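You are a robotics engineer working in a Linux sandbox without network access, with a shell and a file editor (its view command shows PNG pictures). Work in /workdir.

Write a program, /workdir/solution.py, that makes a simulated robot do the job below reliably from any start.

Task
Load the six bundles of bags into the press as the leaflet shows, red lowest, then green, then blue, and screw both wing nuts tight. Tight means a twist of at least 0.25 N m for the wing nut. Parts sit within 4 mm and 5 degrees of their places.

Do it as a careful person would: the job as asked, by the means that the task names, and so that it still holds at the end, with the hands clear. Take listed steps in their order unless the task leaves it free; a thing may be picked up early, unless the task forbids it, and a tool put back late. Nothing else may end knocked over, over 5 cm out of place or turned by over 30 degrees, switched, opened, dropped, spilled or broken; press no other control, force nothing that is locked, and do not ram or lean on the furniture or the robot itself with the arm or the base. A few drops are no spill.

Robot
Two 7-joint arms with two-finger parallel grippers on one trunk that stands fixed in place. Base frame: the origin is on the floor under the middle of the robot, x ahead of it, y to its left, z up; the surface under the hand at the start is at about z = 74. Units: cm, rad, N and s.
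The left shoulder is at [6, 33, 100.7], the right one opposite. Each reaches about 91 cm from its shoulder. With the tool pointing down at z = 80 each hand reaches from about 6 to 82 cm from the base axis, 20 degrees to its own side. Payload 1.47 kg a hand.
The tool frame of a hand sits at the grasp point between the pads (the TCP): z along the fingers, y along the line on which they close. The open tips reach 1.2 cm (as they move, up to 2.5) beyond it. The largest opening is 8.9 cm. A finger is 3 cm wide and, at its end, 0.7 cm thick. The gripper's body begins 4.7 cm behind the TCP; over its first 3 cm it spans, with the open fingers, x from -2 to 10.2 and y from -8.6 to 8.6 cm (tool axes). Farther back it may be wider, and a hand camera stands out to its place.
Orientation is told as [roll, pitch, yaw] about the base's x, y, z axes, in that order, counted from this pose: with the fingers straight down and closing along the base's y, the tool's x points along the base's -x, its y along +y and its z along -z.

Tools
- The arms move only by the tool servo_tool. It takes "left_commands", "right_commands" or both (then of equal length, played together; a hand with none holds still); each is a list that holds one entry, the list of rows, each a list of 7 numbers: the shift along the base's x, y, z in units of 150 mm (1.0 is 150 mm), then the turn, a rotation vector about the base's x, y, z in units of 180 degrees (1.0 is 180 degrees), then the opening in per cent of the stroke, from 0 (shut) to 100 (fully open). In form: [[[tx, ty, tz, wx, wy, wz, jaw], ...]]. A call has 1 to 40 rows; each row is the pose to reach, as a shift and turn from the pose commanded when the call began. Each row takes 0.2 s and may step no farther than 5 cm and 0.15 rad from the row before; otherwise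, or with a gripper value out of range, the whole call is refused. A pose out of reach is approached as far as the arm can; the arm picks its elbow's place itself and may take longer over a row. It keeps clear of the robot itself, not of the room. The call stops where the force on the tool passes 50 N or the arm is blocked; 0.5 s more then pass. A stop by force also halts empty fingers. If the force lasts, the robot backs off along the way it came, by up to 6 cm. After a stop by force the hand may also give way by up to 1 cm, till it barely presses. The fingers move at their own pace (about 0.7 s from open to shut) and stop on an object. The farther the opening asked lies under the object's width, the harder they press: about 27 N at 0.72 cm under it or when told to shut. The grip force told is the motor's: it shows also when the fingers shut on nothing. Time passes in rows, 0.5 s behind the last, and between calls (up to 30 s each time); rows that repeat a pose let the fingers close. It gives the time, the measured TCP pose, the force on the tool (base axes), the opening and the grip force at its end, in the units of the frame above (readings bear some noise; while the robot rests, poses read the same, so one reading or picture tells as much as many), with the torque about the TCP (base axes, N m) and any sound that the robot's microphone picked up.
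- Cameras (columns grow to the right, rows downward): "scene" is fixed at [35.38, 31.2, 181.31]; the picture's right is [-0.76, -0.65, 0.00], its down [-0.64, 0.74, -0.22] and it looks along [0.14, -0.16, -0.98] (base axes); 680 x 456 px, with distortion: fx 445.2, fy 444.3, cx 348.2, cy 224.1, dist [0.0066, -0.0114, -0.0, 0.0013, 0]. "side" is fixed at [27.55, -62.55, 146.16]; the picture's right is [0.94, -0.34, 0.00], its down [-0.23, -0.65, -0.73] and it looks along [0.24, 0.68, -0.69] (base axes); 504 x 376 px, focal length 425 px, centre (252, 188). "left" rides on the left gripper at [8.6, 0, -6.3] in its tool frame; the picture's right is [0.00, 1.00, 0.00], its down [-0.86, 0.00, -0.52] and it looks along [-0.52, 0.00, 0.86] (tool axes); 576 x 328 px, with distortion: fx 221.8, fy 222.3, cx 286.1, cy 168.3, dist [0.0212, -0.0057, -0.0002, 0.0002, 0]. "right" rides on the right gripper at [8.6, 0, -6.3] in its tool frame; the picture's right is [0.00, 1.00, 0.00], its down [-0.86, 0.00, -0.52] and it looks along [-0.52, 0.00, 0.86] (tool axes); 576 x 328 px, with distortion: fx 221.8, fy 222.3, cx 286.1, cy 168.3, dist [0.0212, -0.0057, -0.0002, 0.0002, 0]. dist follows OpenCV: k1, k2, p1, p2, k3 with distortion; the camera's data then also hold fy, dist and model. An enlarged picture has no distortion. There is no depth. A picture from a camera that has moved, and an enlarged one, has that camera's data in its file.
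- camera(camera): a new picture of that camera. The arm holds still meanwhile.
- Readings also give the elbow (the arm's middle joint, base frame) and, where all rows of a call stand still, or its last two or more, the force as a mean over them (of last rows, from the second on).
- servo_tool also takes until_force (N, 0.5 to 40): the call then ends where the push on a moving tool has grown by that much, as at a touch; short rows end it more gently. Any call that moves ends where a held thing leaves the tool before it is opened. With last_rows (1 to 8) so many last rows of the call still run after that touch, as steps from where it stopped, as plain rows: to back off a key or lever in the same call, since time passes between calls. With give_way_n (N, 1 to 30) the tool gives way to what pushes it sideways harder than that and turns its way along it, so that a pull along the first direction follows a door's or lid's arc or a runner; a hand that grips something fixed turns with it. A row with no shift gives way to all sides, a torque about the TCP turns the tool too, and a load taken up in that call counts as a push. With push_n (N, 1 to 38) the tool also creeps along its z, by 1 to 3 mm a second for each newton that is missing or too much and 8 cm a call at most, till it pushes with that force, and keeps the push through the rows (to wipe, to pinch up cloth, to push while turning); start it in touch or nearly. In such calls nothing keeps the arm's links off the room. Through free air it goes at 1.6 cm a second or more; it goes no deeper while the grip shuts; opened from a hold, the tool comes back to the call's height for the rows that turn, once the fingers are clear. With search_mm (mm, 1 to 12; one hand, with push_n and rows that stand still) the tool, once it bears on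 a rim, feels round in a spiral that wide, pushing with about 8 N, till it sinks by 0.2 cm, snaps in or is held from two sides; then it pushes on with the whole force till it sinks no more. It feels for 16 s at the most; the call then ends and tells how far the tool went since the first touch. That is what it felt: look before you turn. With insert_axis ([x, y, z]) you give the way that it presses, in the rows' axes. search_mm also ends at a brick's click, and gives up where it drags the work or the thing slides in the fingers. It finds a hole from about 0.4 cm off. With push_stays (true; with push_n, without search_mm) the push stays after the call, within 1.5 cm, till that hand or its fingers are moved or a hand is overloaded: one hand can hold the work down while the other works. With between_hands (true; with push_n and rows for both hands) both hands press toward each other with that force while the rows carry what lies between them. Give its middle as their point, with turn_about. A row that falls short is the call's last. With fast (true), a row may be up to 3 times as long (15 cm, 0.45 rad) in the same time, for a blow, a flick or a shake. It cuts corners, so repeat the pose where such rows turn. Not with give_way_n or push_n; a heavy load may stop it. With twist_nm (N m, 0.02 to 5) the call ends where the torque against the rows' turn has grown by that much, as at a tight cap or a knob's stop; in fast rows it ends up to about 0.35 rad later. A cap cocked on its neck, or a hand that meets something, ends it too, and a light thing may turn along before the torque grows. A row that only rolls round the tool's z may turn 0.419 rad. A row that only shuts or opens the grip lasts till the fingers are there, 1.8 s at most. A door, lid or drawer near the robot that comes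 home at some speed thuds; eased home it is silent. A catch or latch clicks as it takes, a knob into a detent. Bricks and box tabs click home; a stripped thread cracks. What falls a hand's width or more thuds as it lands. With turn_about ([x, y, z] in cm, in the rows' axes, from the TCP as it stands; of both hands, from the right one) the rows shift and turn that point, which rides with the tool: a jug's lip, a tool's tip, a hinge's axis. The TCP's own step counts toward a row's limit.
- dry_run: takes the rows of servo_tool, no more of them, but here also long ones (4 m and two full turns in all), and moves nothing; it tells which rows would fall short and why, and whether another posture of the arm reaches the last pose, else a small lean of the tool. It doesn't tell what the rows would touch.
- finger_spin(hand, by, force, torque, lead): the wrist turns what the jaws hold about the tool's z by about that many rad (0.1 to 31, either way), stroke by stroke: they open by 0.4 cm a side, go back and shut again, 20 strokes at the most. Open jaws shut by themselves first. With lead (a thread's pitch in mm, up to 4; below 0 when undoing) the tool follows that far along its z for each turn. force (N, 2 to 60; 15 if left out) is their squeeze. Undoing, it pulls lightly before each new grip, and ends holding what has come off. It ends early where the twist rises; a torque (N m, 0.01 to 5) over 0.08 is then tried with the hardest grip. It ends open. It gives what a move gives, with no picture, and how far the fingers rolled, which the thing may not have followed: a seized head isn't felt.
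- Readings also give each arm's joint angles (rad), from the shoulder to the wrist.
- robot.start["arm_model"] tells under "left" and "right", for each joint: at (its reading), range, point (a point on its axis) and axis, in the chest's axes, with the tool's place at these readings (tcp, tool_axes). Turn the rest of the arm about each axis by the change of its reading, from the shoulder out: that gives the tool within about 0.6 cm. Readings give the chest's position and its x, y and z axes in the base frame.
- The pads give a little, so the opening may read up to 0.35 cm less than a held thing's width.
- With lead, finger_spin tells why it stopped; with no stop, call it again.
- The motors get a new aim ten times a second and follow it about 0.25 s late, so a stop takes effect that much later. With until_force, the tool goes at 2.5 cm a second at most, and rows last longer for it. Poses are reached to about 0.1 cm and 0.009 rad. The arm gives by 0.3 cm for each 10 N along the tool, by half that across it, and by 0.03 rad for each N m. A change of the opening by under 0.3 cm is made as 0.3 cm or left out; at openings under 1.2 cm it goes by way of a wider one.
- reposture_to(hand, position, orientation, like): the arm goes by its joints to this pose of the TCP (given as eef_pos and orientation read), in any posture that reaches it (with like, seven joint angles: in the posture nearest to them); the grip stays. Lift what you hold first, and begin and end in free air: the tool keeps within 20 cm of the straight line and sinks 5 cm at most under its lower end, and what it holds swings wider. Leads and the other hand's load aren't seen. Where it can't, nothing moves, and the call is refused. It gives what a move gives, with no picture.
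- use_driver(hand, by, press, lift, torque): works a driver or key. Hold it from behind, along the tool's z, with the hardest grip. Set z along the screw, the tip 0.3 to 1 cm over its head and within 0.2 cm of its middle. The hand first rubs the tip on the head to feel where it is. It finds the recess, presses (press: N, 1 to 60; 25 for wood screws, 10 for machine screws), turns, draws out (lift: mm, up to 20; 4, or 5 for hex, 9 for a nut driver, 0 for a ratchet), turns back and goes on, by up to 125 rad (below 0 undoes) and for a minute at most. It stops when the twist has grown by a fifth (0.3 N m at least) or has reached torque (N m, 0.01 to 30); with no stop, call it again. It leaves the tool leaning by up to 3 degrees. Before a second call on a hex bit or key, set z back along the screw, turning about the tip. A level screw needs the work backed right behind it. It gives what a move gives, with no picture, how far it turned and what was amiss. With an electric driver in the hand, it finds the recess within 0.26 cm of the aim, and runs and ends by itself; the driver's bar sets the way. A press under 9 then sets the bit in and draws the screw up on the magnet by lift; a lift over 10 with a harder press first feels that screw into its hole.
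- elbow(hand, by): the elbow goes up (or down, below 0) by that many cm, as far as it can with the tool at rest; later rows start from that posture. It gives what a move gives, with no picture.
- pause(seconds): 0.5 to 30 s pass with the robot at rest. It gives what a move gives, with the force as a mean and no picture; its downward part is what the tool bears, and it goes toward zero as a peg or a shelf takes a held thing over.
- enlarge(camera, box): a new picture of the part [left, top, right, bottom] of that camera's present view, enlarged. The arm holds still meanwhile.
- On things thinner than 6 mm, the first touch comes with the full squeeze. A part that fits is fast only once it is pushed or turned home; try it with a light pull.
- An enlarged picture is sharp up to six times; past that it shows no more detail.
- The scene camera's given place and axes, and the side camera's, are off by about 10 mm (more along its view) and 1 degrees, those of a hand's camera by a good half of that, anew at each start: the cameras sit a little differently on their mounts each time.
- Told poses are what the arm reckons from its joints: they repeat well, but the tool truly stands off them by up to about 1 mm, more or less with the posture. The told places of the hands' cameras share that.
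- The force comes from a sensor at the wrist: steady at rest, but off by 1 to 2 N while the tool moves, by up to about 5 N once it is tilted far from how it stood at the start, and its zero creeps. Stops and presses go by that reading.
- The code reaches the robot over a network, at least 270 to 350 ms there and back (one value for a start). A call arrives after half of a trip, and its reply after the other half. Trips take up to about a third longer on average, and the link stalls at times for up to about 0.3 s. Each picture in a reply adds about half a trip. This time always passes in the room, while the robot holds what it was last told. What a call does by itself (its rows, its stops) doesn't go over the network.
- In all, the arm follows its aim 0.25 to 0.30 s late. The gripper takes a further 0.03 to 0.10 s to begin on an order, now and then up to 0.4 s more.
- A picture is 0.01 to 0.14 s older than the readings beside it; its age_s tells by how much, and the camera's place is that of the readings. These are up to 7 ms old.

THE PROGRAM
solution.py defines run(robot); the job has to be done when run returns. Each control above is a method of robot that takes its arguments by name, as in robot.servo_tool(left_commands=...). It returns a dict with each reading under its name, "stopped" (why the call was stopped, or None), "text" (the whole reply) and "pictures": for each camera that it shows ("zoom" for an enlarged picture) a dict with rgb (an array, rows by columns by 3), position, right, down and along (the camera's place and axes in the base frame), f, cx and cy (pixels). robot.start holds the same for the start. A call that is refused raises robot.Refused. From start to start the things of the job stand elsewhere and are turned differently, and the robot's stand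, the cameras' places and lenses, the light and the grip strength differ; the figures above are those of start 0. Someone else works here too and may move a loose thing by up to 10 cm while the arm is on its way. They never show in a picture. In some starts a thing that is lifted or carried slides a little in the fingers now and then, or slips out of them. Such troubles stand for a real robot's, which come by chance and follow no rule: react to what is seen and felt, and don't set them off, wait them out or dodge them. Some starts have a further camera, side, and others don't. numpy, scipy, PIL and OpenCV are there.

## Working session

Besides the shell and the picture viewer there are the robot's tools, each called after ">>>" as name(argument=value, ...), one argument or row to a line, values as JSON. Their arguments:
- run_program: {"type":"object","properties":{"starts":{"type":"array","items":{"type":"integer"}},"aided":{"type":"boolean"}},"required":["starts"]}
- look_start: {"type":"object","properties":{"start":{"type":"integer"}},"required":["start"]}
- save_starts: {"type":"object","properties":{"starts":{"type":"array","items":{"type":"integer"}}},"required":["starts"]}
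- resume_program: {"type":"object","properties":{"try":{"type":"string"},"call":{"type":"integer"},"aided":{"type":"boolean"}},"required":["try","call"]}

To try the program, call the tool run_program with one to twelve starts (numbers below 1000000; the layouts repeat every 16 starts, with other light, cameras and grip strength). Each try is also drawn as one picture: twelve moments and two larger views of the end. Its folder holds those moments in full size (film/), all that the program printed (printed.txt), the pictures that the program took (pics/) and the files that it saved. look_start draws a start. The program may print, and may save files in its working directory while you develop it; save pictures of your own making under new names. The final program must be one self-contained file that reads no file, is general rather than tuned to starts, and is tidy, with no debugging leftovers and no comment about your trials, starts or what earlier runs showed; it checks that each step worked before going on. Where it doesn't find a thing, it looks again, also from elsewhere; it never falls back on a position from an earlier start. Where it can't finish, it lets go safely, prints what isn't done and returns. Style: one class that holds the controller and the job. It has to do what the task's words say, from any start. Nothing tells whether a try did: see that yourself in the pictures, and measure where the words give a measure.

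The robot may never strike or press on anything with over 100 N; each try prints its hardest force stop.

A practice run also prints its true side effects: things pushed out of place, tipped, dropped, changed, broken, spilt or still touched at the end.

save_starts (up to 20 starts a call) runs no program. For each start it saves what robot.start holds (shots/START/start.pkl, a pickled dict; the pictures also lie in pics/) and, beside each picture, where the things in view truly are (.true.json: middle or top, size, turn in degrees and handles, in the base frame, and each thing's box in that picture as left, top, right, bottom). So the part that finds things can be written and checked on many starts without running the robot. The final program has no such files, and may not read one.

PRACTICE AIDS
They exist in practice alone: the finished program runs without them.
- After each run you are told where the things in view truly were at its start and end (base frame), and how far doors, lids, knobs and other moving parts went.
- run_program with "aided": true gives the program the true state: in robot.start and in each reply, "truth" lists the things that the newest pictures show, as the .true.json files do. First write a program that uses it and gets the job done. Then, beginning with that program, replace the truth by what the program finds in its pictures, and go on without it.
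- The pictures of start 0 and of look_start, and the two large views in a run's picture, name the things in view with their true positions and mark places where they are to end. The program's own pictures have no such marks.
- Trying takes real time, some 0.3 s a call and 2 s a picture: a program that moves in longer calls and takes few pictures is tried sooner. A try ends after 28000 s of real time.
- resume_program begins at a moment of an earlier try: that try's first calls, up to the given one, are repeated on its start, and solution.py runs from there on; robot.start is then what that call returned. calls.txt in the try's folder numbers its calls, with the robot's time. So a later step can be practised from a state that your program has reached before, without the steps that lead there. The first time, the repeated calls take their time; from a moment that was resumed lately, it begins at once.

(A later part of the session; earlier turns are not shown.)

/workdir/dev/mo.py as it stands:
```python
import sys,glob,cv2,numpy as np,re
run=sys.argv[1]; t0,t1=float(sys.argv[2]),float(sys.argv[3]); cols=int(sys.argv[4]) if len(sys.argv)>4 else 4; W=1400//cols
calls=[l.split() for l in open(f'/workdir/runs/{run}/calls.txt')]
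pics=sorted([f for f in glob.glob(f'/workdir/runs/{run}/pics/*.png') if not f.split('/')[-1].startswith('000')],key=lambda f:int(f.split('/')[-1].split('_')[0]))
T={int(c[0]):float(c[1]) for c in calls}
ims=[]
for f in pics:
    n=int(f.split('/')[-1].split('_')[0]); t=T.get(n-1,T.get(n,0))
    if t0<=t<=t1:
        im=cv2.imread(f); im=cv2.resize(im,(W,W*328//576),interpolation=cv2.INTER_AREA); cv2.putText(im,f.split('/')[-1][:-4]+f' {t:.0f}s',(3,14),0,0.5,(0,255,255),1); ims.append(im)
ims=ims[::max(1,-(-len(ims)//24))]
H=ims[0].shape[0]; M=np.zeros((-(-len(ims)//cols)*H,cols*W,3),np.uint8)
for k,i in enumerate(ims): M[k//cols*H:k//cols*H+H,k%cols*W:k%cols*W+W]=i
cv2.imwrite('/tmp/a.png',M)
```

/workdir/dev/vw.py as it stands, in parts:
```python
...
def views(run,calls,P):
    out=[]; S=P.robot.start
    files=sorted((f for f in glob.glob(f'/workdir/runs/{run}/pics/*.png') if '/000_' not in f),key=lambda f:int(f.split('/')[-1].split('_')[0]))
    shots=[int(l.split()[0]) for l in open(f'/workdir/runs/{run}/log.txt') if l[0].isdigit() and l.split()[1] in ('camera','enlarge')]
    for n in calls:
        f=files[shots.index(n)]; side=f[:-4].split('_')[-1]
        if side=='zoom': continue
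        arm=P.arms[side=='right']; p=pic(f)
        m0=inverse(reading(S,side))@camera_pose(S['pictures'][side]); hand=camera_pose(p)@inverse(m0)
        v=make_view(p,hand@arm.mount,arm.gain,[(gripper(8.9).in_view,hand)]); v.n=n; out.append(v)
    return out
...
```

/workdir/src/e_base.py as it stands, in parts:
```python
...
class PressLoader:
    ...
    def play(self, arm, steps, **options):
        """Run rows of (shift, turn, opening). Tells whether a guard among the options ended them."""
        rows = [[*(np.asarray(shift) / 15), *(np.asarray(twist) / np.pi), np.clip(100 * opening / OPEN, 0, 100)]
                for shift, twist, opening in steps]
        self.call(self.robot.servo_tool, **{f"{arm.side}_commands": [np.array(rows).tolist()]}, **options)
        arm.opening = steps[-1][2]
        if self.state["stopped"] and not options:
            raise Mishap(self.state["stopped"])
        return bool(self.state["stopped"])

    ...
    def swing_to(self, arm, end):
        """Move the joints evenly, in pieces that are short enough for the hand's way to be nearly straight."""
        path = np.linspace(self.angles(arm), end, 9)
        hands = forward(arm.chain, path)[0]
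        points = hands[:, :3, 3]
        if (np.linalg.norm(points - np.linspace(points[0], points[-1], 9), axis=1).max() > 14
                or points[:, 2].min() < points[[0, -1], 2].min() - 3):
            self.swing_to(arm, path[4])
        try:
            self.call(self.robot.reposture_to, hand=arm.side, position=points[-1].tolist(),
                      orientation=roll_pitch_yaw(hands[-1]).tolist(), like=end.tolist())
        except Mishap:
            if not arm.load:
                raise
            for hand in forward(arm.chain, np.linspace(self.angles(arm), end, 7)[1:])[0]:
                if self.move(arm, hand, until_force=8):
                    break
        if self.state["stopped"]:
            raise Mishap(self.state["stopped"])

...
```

View /tmp/a.png

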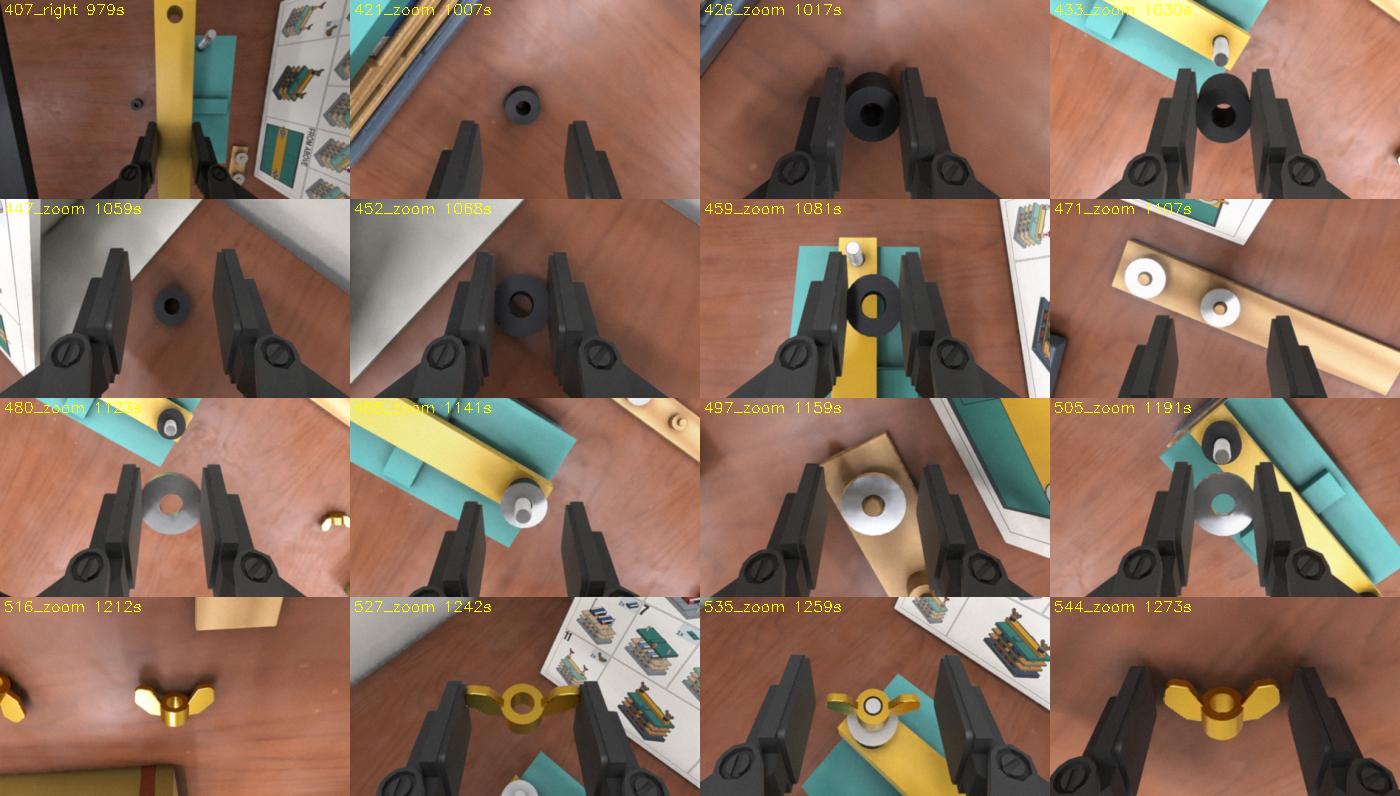

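```bash
cd /workdir; ls runs/032_start1017/pics/*.png | sed 's/.*\///; s/.png//' | sort -n | tail -52 | tr '\n' ' '; cat > dev/mp.py <<'E'
import sys,glob,cv2,numpy as np
run=sys.argv[1]; ims=[]
for n in sys.argv[2:]:
    f=glob.glob(f'/workdir/runs/{run}/pics/{int(n):03d}_*.png')[0]; im=cv2.resize(cv2.imread(f),(576,328)); cv2.putText(im,f.split('/')[-1][:-4],(3,14),0,0.5,(0,255,255),1); ims.append(im)
cols=2 if len(ims)<7 else 3
M=np.zeros((-(-len(ims)//cols)*328,cols*576,3),np.uint8)
for k,i in enumerate(ims): M[k//cols*328:k//cols*328+328,k%cols*576:k%cols*576+576]=i
cv2.imwrite('/tmp/a.png',M if cols==2 else cv2.resize(M,None,fx=.85,fy=.85,interpolation=cv2.INTER_AREA))
E
python dev/mp.py 032_start1017 389 396 415 421 488 552; awk '$1>=490' runs/032_start1017/calls.txt | sed 's/servo_tool/S/; s/reposture_to/R/; s/ s / /' | tr '\n' ';'
```

```text
349_left 352_left 358_left 360_left 366_left 372_left 375_left 381_left 383_left 389_left 396_right 399_right 405_right 407_right 416_right 421_zoom 424_zoom 426_zoom 431_zoom 433_zoom 442_zoom 447_zoom 450_zoom 452_zoom 457_zoom 459_zoom 466_zoom 471_zoom 474_zoom 480_zoom 482_zoom 488_zoom 494_zoom 497_zoom 503_zoom 505_zoom 511_zoom 516_zoom 519_zoom 527_zoom 529_zoom 535_zoom 541_zoom 544_zoom 554_right 558_zoom 561_zoom 567_zoom 579_zoom 582_zoom 589_zoom 591_zoom 490 1146.2 enlarge;491 1148.1 S;492 1152.4 S;493 1152.8 enlarge;494 1154.8 S;495 1156.7 S;496 1158.6 pause;497 1160.2 S;498 1162.3 S;499 1164.8 S;500 1166.5 S;501 1170.5 R;502 1170.9 camera;503 1188.3 S;504 1190.6 R;505 1193.1 S;506 1193.5 enlarge;507 1195.5 S;508 1199.8 S;509 1200.1 enlarge;510 1202.0 S;511 1204.3 S;512 1206.4 S;513 1209.0 S;514 1211.5 R;515 1211.9 enlarge;516 1214.8 S;517 1219.8 S;518 1221.2 S;519 1223.2 S;520 1225.3 S;521 1227.9 S;522 1233.5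 R;523 1235.0 S;524 1238.6 R;525 1241.1 S;526 1241.5 enlarge;527 1243.4 S;528 1247.6 S;529 1248.0 enlarge;530 1249.9 S;531 1252.4 S;532 1254.5 S;533 1257.0 S;534 1259.2 R;535 1261.2 R;536 1261.6 enlarge;537 1264.2 S;538 1264.5 enlarge;539 1266.4 S;540 1267.7 S;541 1269.7 S;542 1270.9 S;543 1272.8 S;544 1274.3 S;545 1276.2 S;546 1277.5 S;547 1279.4 S;548 1280.8 S;549 1282.7 S;550 1284.1 S;551 1286.0 S;552 1287.3 S;553 1289.1 S;554 1290.7 S;555 1292.6 S;556 1294.0 S;557 1296.0 S;558 1297.2 S;559 1299.2 S;560 1300.6 S;561 1302.7 S;562 1304.0 S;563 1305.7 S;564 1307.0 S;565 1308.9 pause;566 1311.2 S;567 1314.0 pause;568 1316.8 pause;569 1319.7 pause;570 1322.5 pause;571 1325.3 pause;572 1328.0 pause;573 1330.8 pause;574 1333.6 pause;575 1336.3 pause;576 1339.0 pause;577 1341.7 pause;578 1344.4 pause;579 1347.0 pause;580 1349.8 pause;581 1352.7 pause;582 1355.5 pause;583 1358.3 pause;584 1361.1 pause;585 1368.4 S;586 1370.0 S;587 1372.1 S;588 1375.2 R;589 1378.1 R;Traceback (most recent call last):
  File "/workdir/dev/mp.py", line 4, in <module>
    f=glob.glob(f'/workdir/runs/{run}/pics/{int(n):03d}_*.png')[0]; im=cv2.resize(cv2.imread(f),(576,328)); cv2.putText(im,f.split('/')[-1][:-4],(3,14),0,0.5,(0,255,255),1); ims.append(im)
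      ~~~~~~~~~~~~~~~~~~~~~~~~~~~~~~~~~~~~~~~~~~~~~~~~~~~~~~~~~^^^
IndexError: list index out of range
```

View /tmp/a.png

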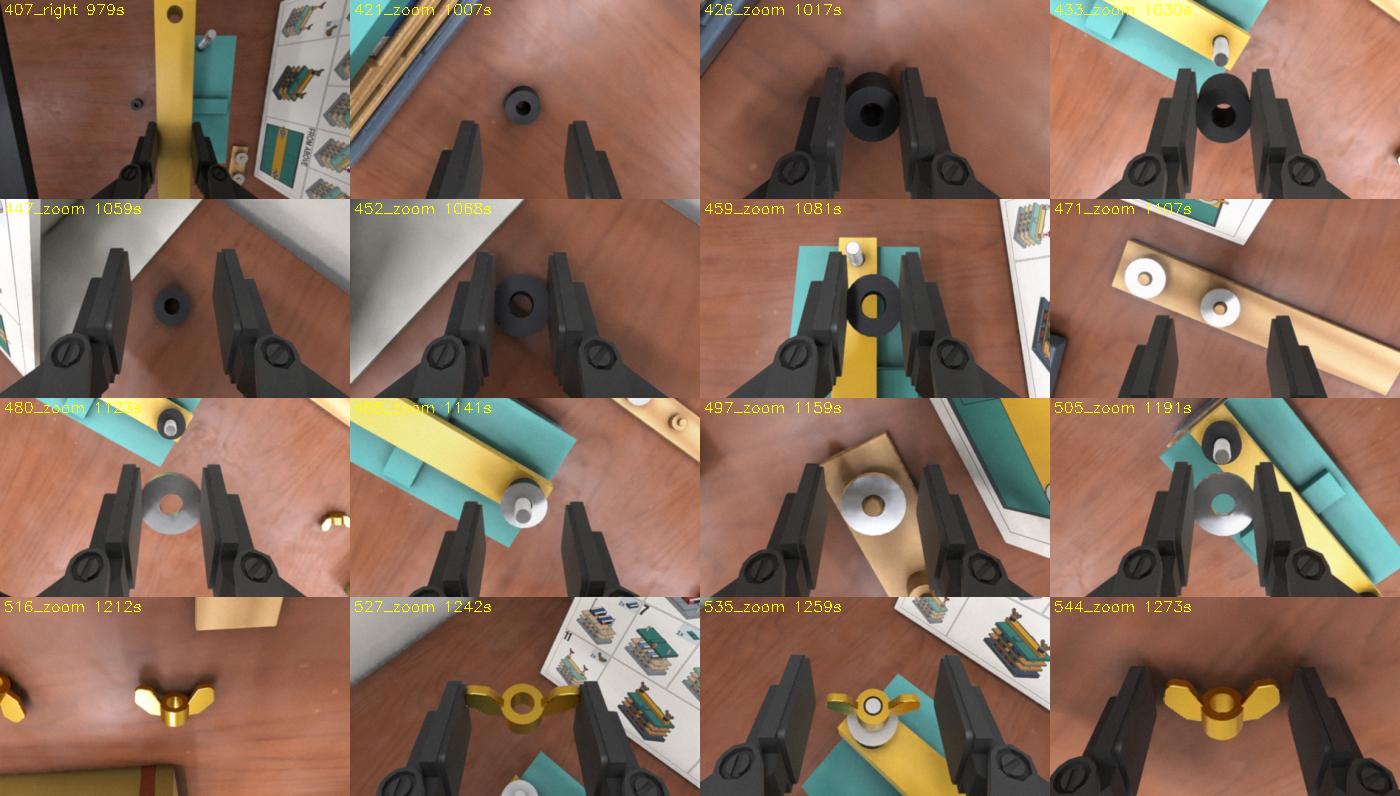

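```bash
cd /workdir; python dev/mp.py 032_start1017 389 416 466 511 535 591
```

```text
(no output)
```

View /tmp/a.png

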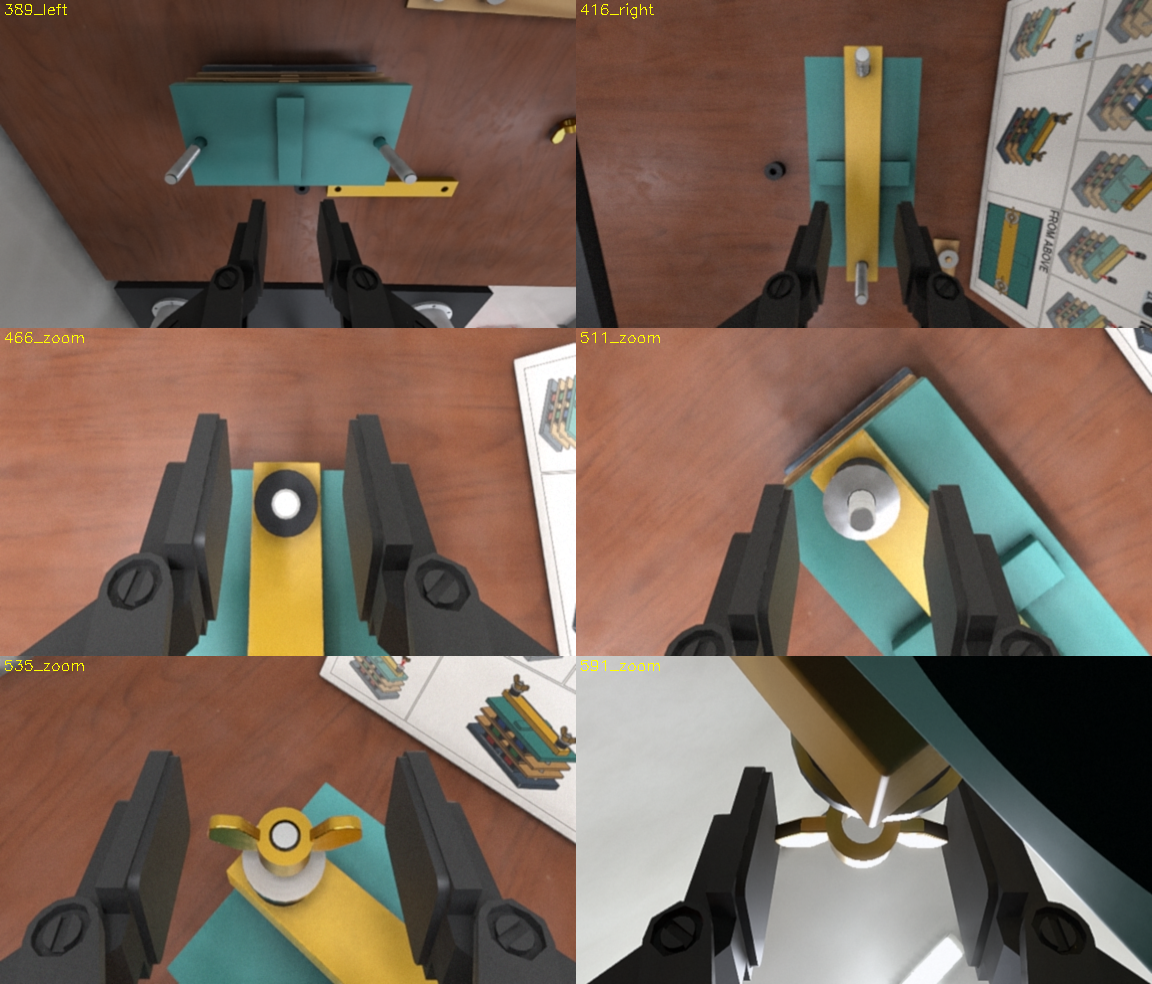

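```bash
cd /workdir; for n in 579 582 589 591; do cat runs/032_start1017/pics/${n}_zoom.json | cut -c1-190; echo; done; python dev/mp.py 032_start1017 558 567 582 589; grep -n "poor_sight\|pair\[2\]" src/f_plan.py
```

```text
{"position": [39.2, 4.89, 90.87], "right": [-0.0129, 0.9999, -0.003], "down": [0.8553, 0.0126, 0.5181], "along": [0.5181, 0.0041, -0.8553], "f": 443.5, "cx": 274.5, "cy": 183.4, "age_s": 0.0

{"position": [39.95, 4.93, 82.73], "right": [-0.021, 0.9998, -0.0026], "down": [0.8552, 0.0193, 0.5179], "along": [0.5178, 0.0086, -0.8554], "f": 445.1, "cx": 272.5, "cy": 44.5, "age_s": 0.0

{"position": [55.32, -9.47, 95.4], "right": [-0.653, 0.7573, -0.002], "down": [-0.3946, -0.3381, 0.8544], "along": [0.6464, 0.5587, 0.5196], "f": 445.1, "cx": 272.5, "cy": 42.5, "age_s": 0.0

{"position": [59.21, -6.51, 84.34], "right": [-0.6405, 0.7675, -0.0247], "down": [-0.6759, -0.5483, 0.4925], "along": [0.3645, 0.3322, 0.87], "f": 445.1, "cx": 272.5, "cy": 44.5, "age_s": 0.

50:        pairs = [pair for pair in pairs if pair[2][2, 2] < 0.1]
56:        poor_sight = 3 * np.maximum(0, goals[:, 2, :3] @ arm.mount[:3, 2] + 0.82) * (places[0].seat is not None)
60:            plan = Record(arm=arm, part=part, hold=how, grip=grips[number], place=place, cost=place.cost + poor_sight[pair])
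69:        return [(bounds[number] + place.cost + poor_sight[pair] + put_bounds[pair], partial(work_out, pair))
```

View /tmp/a.png

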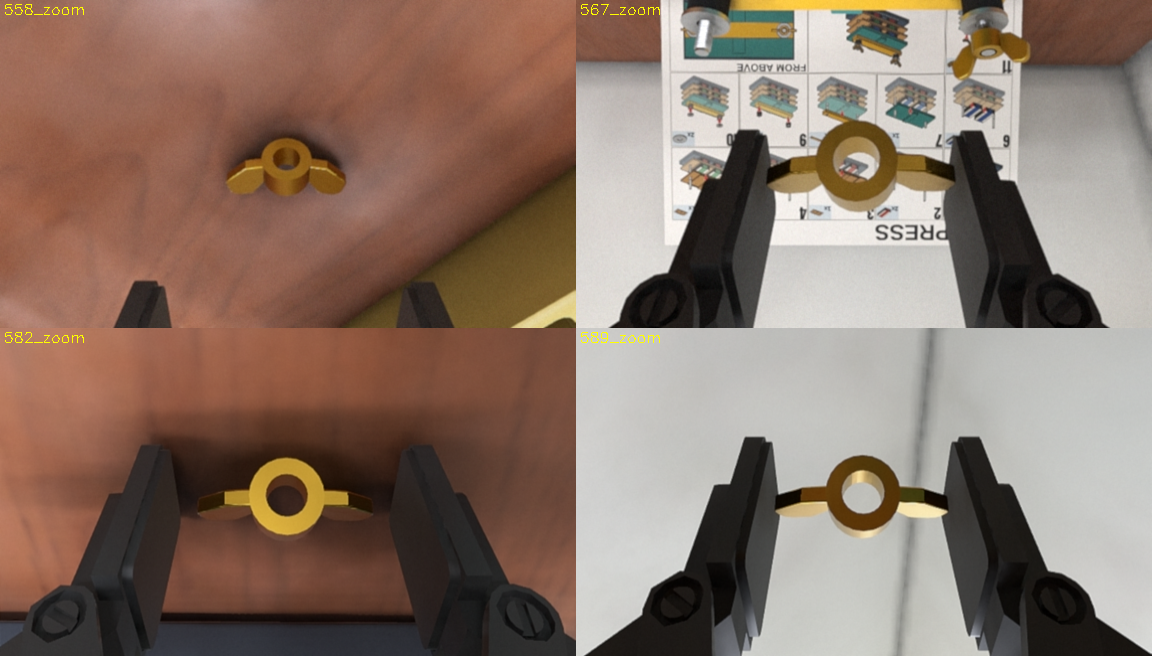

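```bash
cd /workdir; for n in 558 561 567; do cat runs/032_start1017/pics/${n}_zoom.json | cut -c1-150; echo; done; python - <<'E'
import cv2,numpy as np
ims=[cv2.imread(f'/workdir/runs/032_start{s}/film.png')[600:1000,:640] for s in (1008,1009,1010)]
cv2.imwrite('/tmp/b.png',np.vstack([np.hstack(ims[:2]),np.hstack([ims[2],ims[2]*0])]))
E
python dev/mo.py 032_start1009 100 560
```

```text
{"position": [63.22, -31.34, 90.56], "right": [0.6877, -0.726, -0.0037], "down": [-0.6198, -0.5897, 0.5177], "along": [-0.3781, -0.3537, -0.8556], "f"

{"position": [63.23, -31.29, 82.61], "right": [0.6874, -0.7262, 0.0046], "down": [-0.622, -0.5856, 0.5198], "along": [-0.3748, -0.3601, -0.8543], "f":

{"position": [37.03, 4.85, 104.8], "right": [-0.0112, 0.9999, 0.0036], "down": [0.4496, 0.0018, 0.8932], "along": [0.8932, 0.0116, -0.4496], "f": 444.
```

View /tmp/b.png

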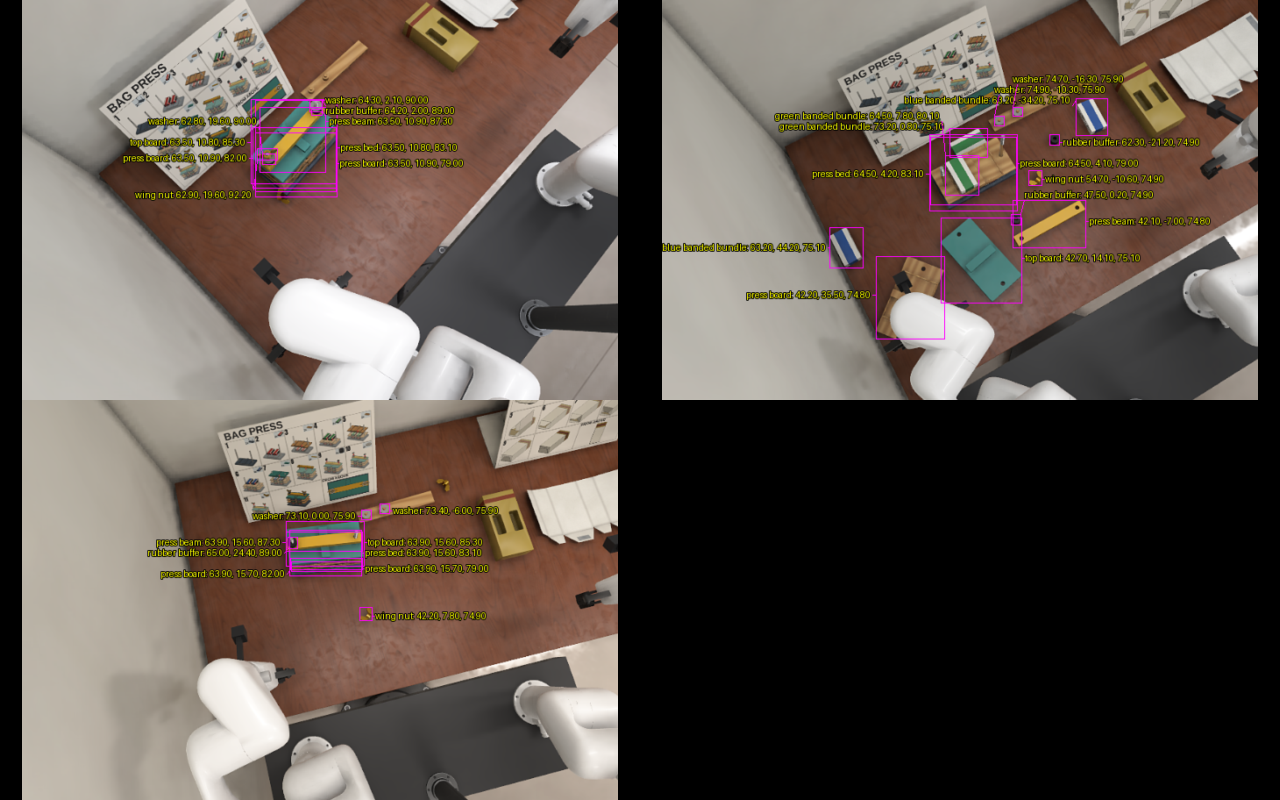

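View /tmp/a.png

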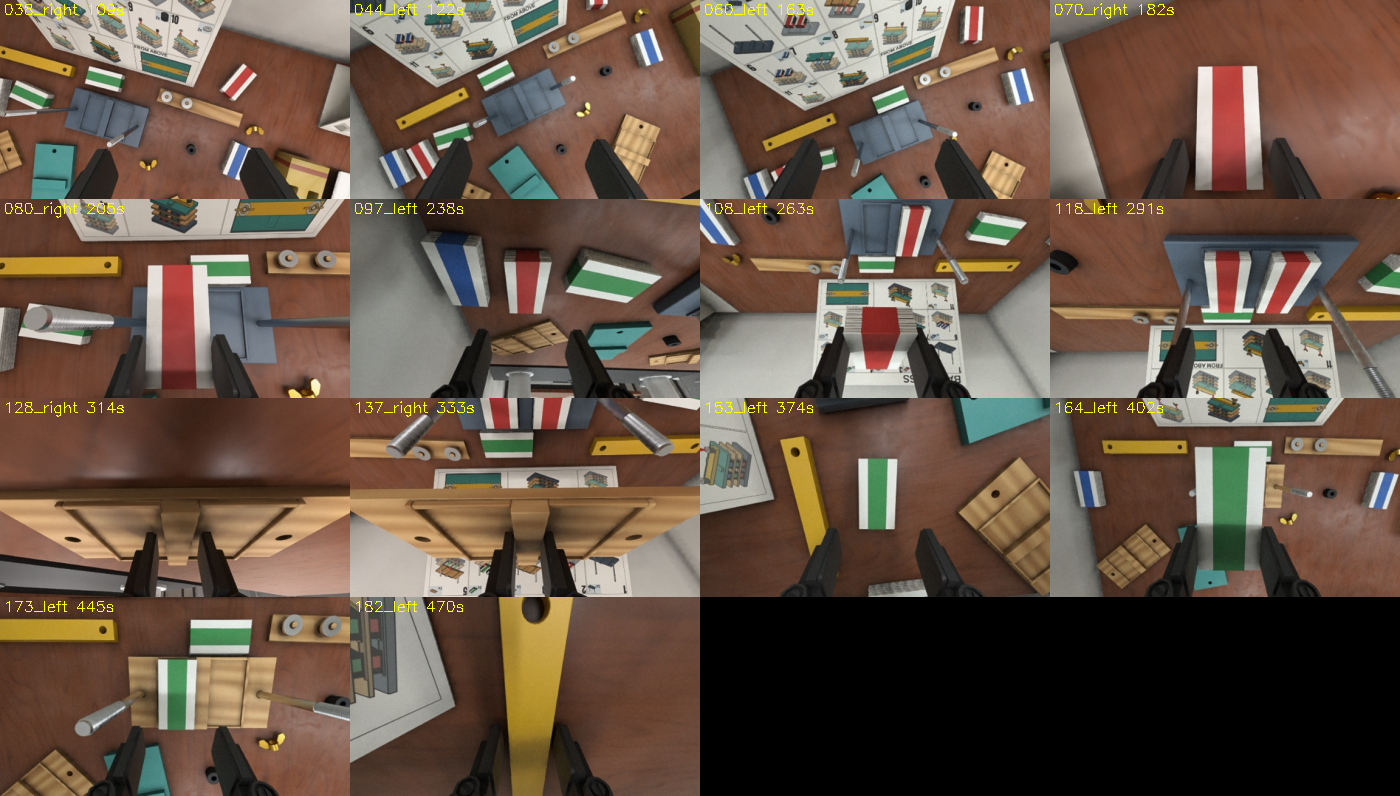

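```bash
cd /workdir; cat > dev/mo.py <<'E'
import sys,glob,cv2,numpy as np,json
# mo.py run call0 call1 [cols]: the pictures taken between two calls
run=sys.argv[1]; c0,c1=int(sys.argv[2]),int(sys.argv[3]); cols=int(sys.argv[4]) if len(sys.argv)>4 else 4; W=1400//cols
calls=[l.split() for l in open(f'/workdir/runs/{run}/calls.txt')]
shots=[c for c in calls if c[3] in('camera','enlarge')]
pics=sorted([f for f in glob.glob(f'/workdir/runs/{run}/pics/*.png') if not f.split('/')[-1].startswith('000')],key=lambda f:int(f.split('/')[-1].split('_')[0]))
assert len(shots)==len(pics),(len(shots),len(pics))
ims=[]
for c,f in zip(shots,pics):
    if c0<=int(c[0])<=c1:
        im=cv2.imread(f); im=cv2.resize(im,(W,W*328//576),interpolation=cv2.INTER_AREA); cv2.putText(im,f'c{c[0]} '+f.split('/')[-1][:-4]+f' {c[1]}s',(3,14),0,0.5,(0,255,255),1); ims.append(im)
ims=ims[::max(1,-(-len(ims)//24))]
H=ims[0].shape[0]; M=np.zeros((-(-len(ims)//cols)*H,cols*W,3),np.uint8)
for k,i in enumerate(ims): M[k//cols*H:k//cols*H+H,k%cols*W:k%cols*W+W]=i
cv2.imwrite(sys.argv[5] if len(sys.argv)>5 else '/tmp/a.png',M)
E
for s in 1008 1010; do echo $s; grep pause runs/032_start$s/calls.txt | awk '{printf "%s(%d) ",$1,$2}'; echo; done; n=$(grep pause runs/032_start1010/calls.txt | head -1 | cut -d' ' -f1); python dev/mo.py 032_start1010 $((n-32)) $((n+8)); awk -v n=$n '$1>=n-32 && $1<=n' runs/032_start1010/calls.txt | sed 's/servo_tool/S/; s/reposture_to/R/; s/ s / /' | tr '\n' ';'
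```

```text
1008
125(335) 362(867) 413(969) 546(1292) 580(1396) 598(1450) 612(1497) 627(1547) 661(1650) 694(1756) 713(1814) 725(1867) 787(2102) 803(2143) 846(2262) 864(2319) 882(2389) 901(2444) 919(2512) 937(2563) 944(2598) 949(2637) 957(2672) 
1010
396(907) 401(926) 413(1001) 419(1044) 463(1161) 474(1217) 478(1254) 492(1307) 511(1369) 514(1385) 533(1445) 546(1503) 563(1586) 569(1632) 576(1662) 591(1731) 597(1773) 633(1904) 640(1950) 671(2055) 
364 846.1 S;365 848.6 S;366 851.1 S;367 853.6 S;368 856.1 S;369 856.4 enlarge;370 858.4 S;371 858.7 enlarge;372 860.4 S;373 863.8 S;374 865.5 S;375 868.2 S;376 870.1 S;377 872.9 S;378 874.5 S;379 877.3 S;380 879.0 S;381 881.9 S;382 883.6 S;383 886.1 S;384 887.8 S;385 889.8 S;386 891.3 S;387 893.2 S;388 894.9 S;389 895.2 enlarge;390 897.1 S;391 898.8 S;392 902.7 R;393 903.0 enlarge;394 905.4 R;395 905.8 enlarge;396 907.8 pause;
```

View /tmp/a.png

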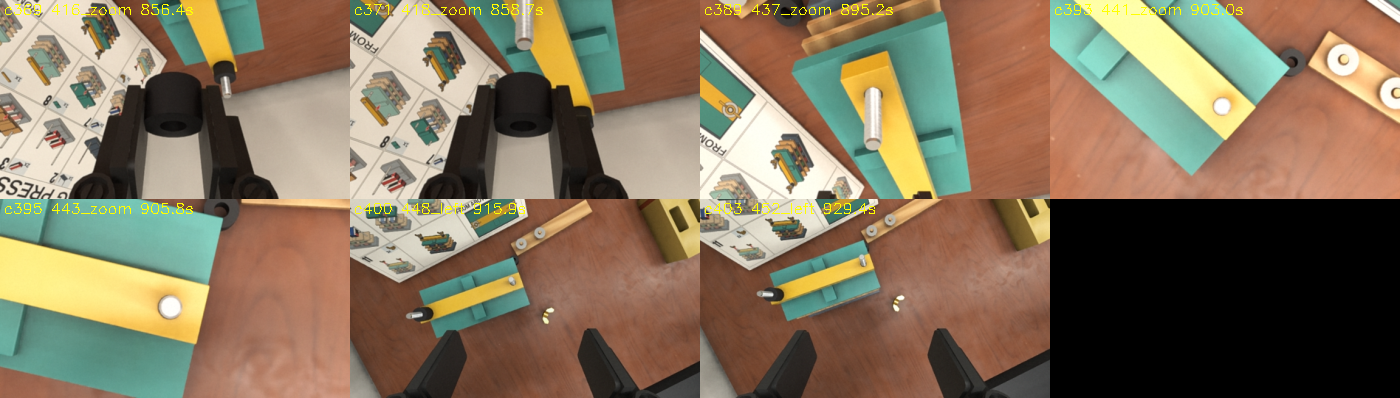

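```bash
cd /workdir; python dev/mo.py 032_start1008 520 730; awk '$1>=538 && $1<=630' runs/032_start1008/calls.txt | sed 's/servo_tool/S/; s/reposture_to/R/; s/ s / /' | tr '\n' ';'
```

```text
538 1256.8 camera;539 1278.4 S;540 1281.0 R;541 1283.5 S;542 1283.8 enlarge;543 1285.6 S;544 1289.6 S;545 1290.8 S;546 1292.7 pause;547 1295.1 S;548 1297.5 S;549 1299.5 S;550 1302.3 R;551 1302.5 camera;552 1322.0 S;553 1324.4 R;554 1326.8 S;555 1327.1 enlarge;556 1328.9 S;557 1333.0 S;558 1334.7 S;559 1336.1 S;560 1338.9 S;561 1341.0 S;562 1343.4 S;563 1345.8 S;564 1347.4 S;565 1349.9 R;566 1350.2 camera;567 1367.6 S;568 1371.3 R;569 1373.9 S;570 1374.2 enlarge;571 1376.0 S;572 1380.1 S;573 1380.4 enlarge;574 1382.5 S;575 1384.7 S;576 1386.8 S;577 1389.4 S;578 1392.1 R;579 1395.0 R;580 1396.8 pause;581 1398.3 S;582 1400.9 R;583 1402.6 R;584 1405.1 R;585 1406.7 S;586 1409.9 R;587 1410.2 camera;588 1429.8 S;589 1432.9 R;590 1436.1 S;591 1436.4 enlarge;592 1438.3 S;593 1442.5 S;594 1442.8 enlarge;595 1444.6 S;596 1446.8 S;597 1448.3 S;598 1450.3 pause;599 1451.7 S;600 1454.1 S;601 1456.0 S;602 1458.9 R;603 1459.2 camera;604 1481.7 S;605 1484.8 R;606 1487.2 S;607 1487.6 enlarge;608 1489.4 S;609 1493.6 S;610 1494.0 enlarge;611 1496.0 S;612 1497.9 pause;613 1499.3 S;614 1501.7 S;615 1504.2 S;616 1505.8 S;617 1509.0 R;618 1509.4 camera;619 1530.8 S;620 1533.7 R;621 1536.2 S;622 1536.5 enlarge;623 1538.4 S;624 1542.6 S;625 1544.2 S;626 1545.5 S;627 1547.3 pause;628 1549.8 S;629 1552.2 S;630 1554.1 S;
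```

View /tmp/a.png

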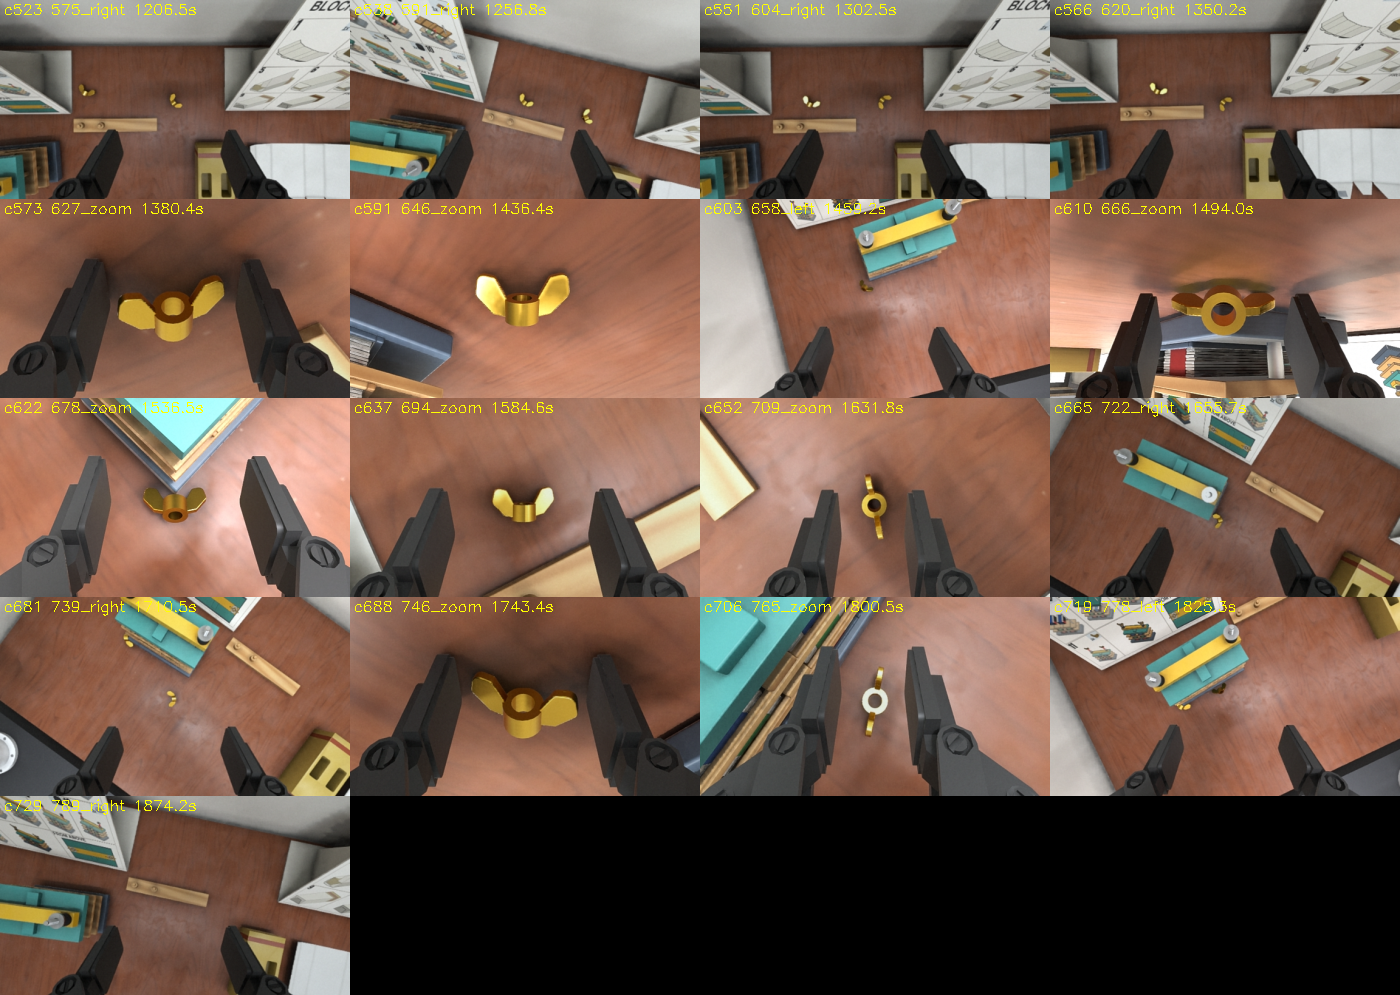

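```bash
cd /workdir; python dev/mo.py 032_start1008 780 970; awk '$1>=800 && $1<=866' runs/032_start1008/calls.txt | sed 's/servo_tool/S/; s/reposture_to/R/; s/ s / /' | tr '\n' ';'
```

```text
800 2137.9 S;801 2140.2 S;802 2141.7 S;803 2143.5 pause;804 2144.9 S;805 2147.3 S;806 2148.9 S;807 2152.0 R;808 2152.3 camera;809 2169.1 S;810 2171.0 R;811 2173.4 S;812 2173.8 enlarge;813 2175.5 S;814 2179.5 S;815 2179.9 enlarge;816 2181.8 S;817 2184.0 S;818 2186.0 S;819 2188.4 S;820 2191.2 R;821 2191.6 enlarge;822 2193.5 S;823 2193.8 enlarge;824 2195.4 S;825 2199.9 S;826 2201.4 S;827 2203.2 S;828 2204.6 S;829 2204.9 enlarge;830 2206.8 S;831 2216.1 S;832 2221.1 R;833 2223.5 S;834 2223.8 enlarge;835 2225.6 S;836 2229.9 S;837 2231.6 S;838 2233.0 S;839 2234.6 S;840 2236.3 S;841 2238.7 S;842 2241.1 S;843 2242.8 S;844 2246.0 R;845 2246.3 camera;846 2262.0 pause;847 2263.3 R;848 2263.7 camera;849 2272.5 S;850 2275.8 R;851 2278.2 S;852 2278.6 enlarge;853 2280.3 S;854 2284.5 S;855 2286.2 S;856 2287.7 S;857 2289.3 S;858 2290.9 S;859 2293.2 S;860 2295.6 S;861 2297.3 S;862 2300.4 R;863 2300.7 camera;864 2319.5 pause;865 2320.9 R;866 2321.4 camera;
```

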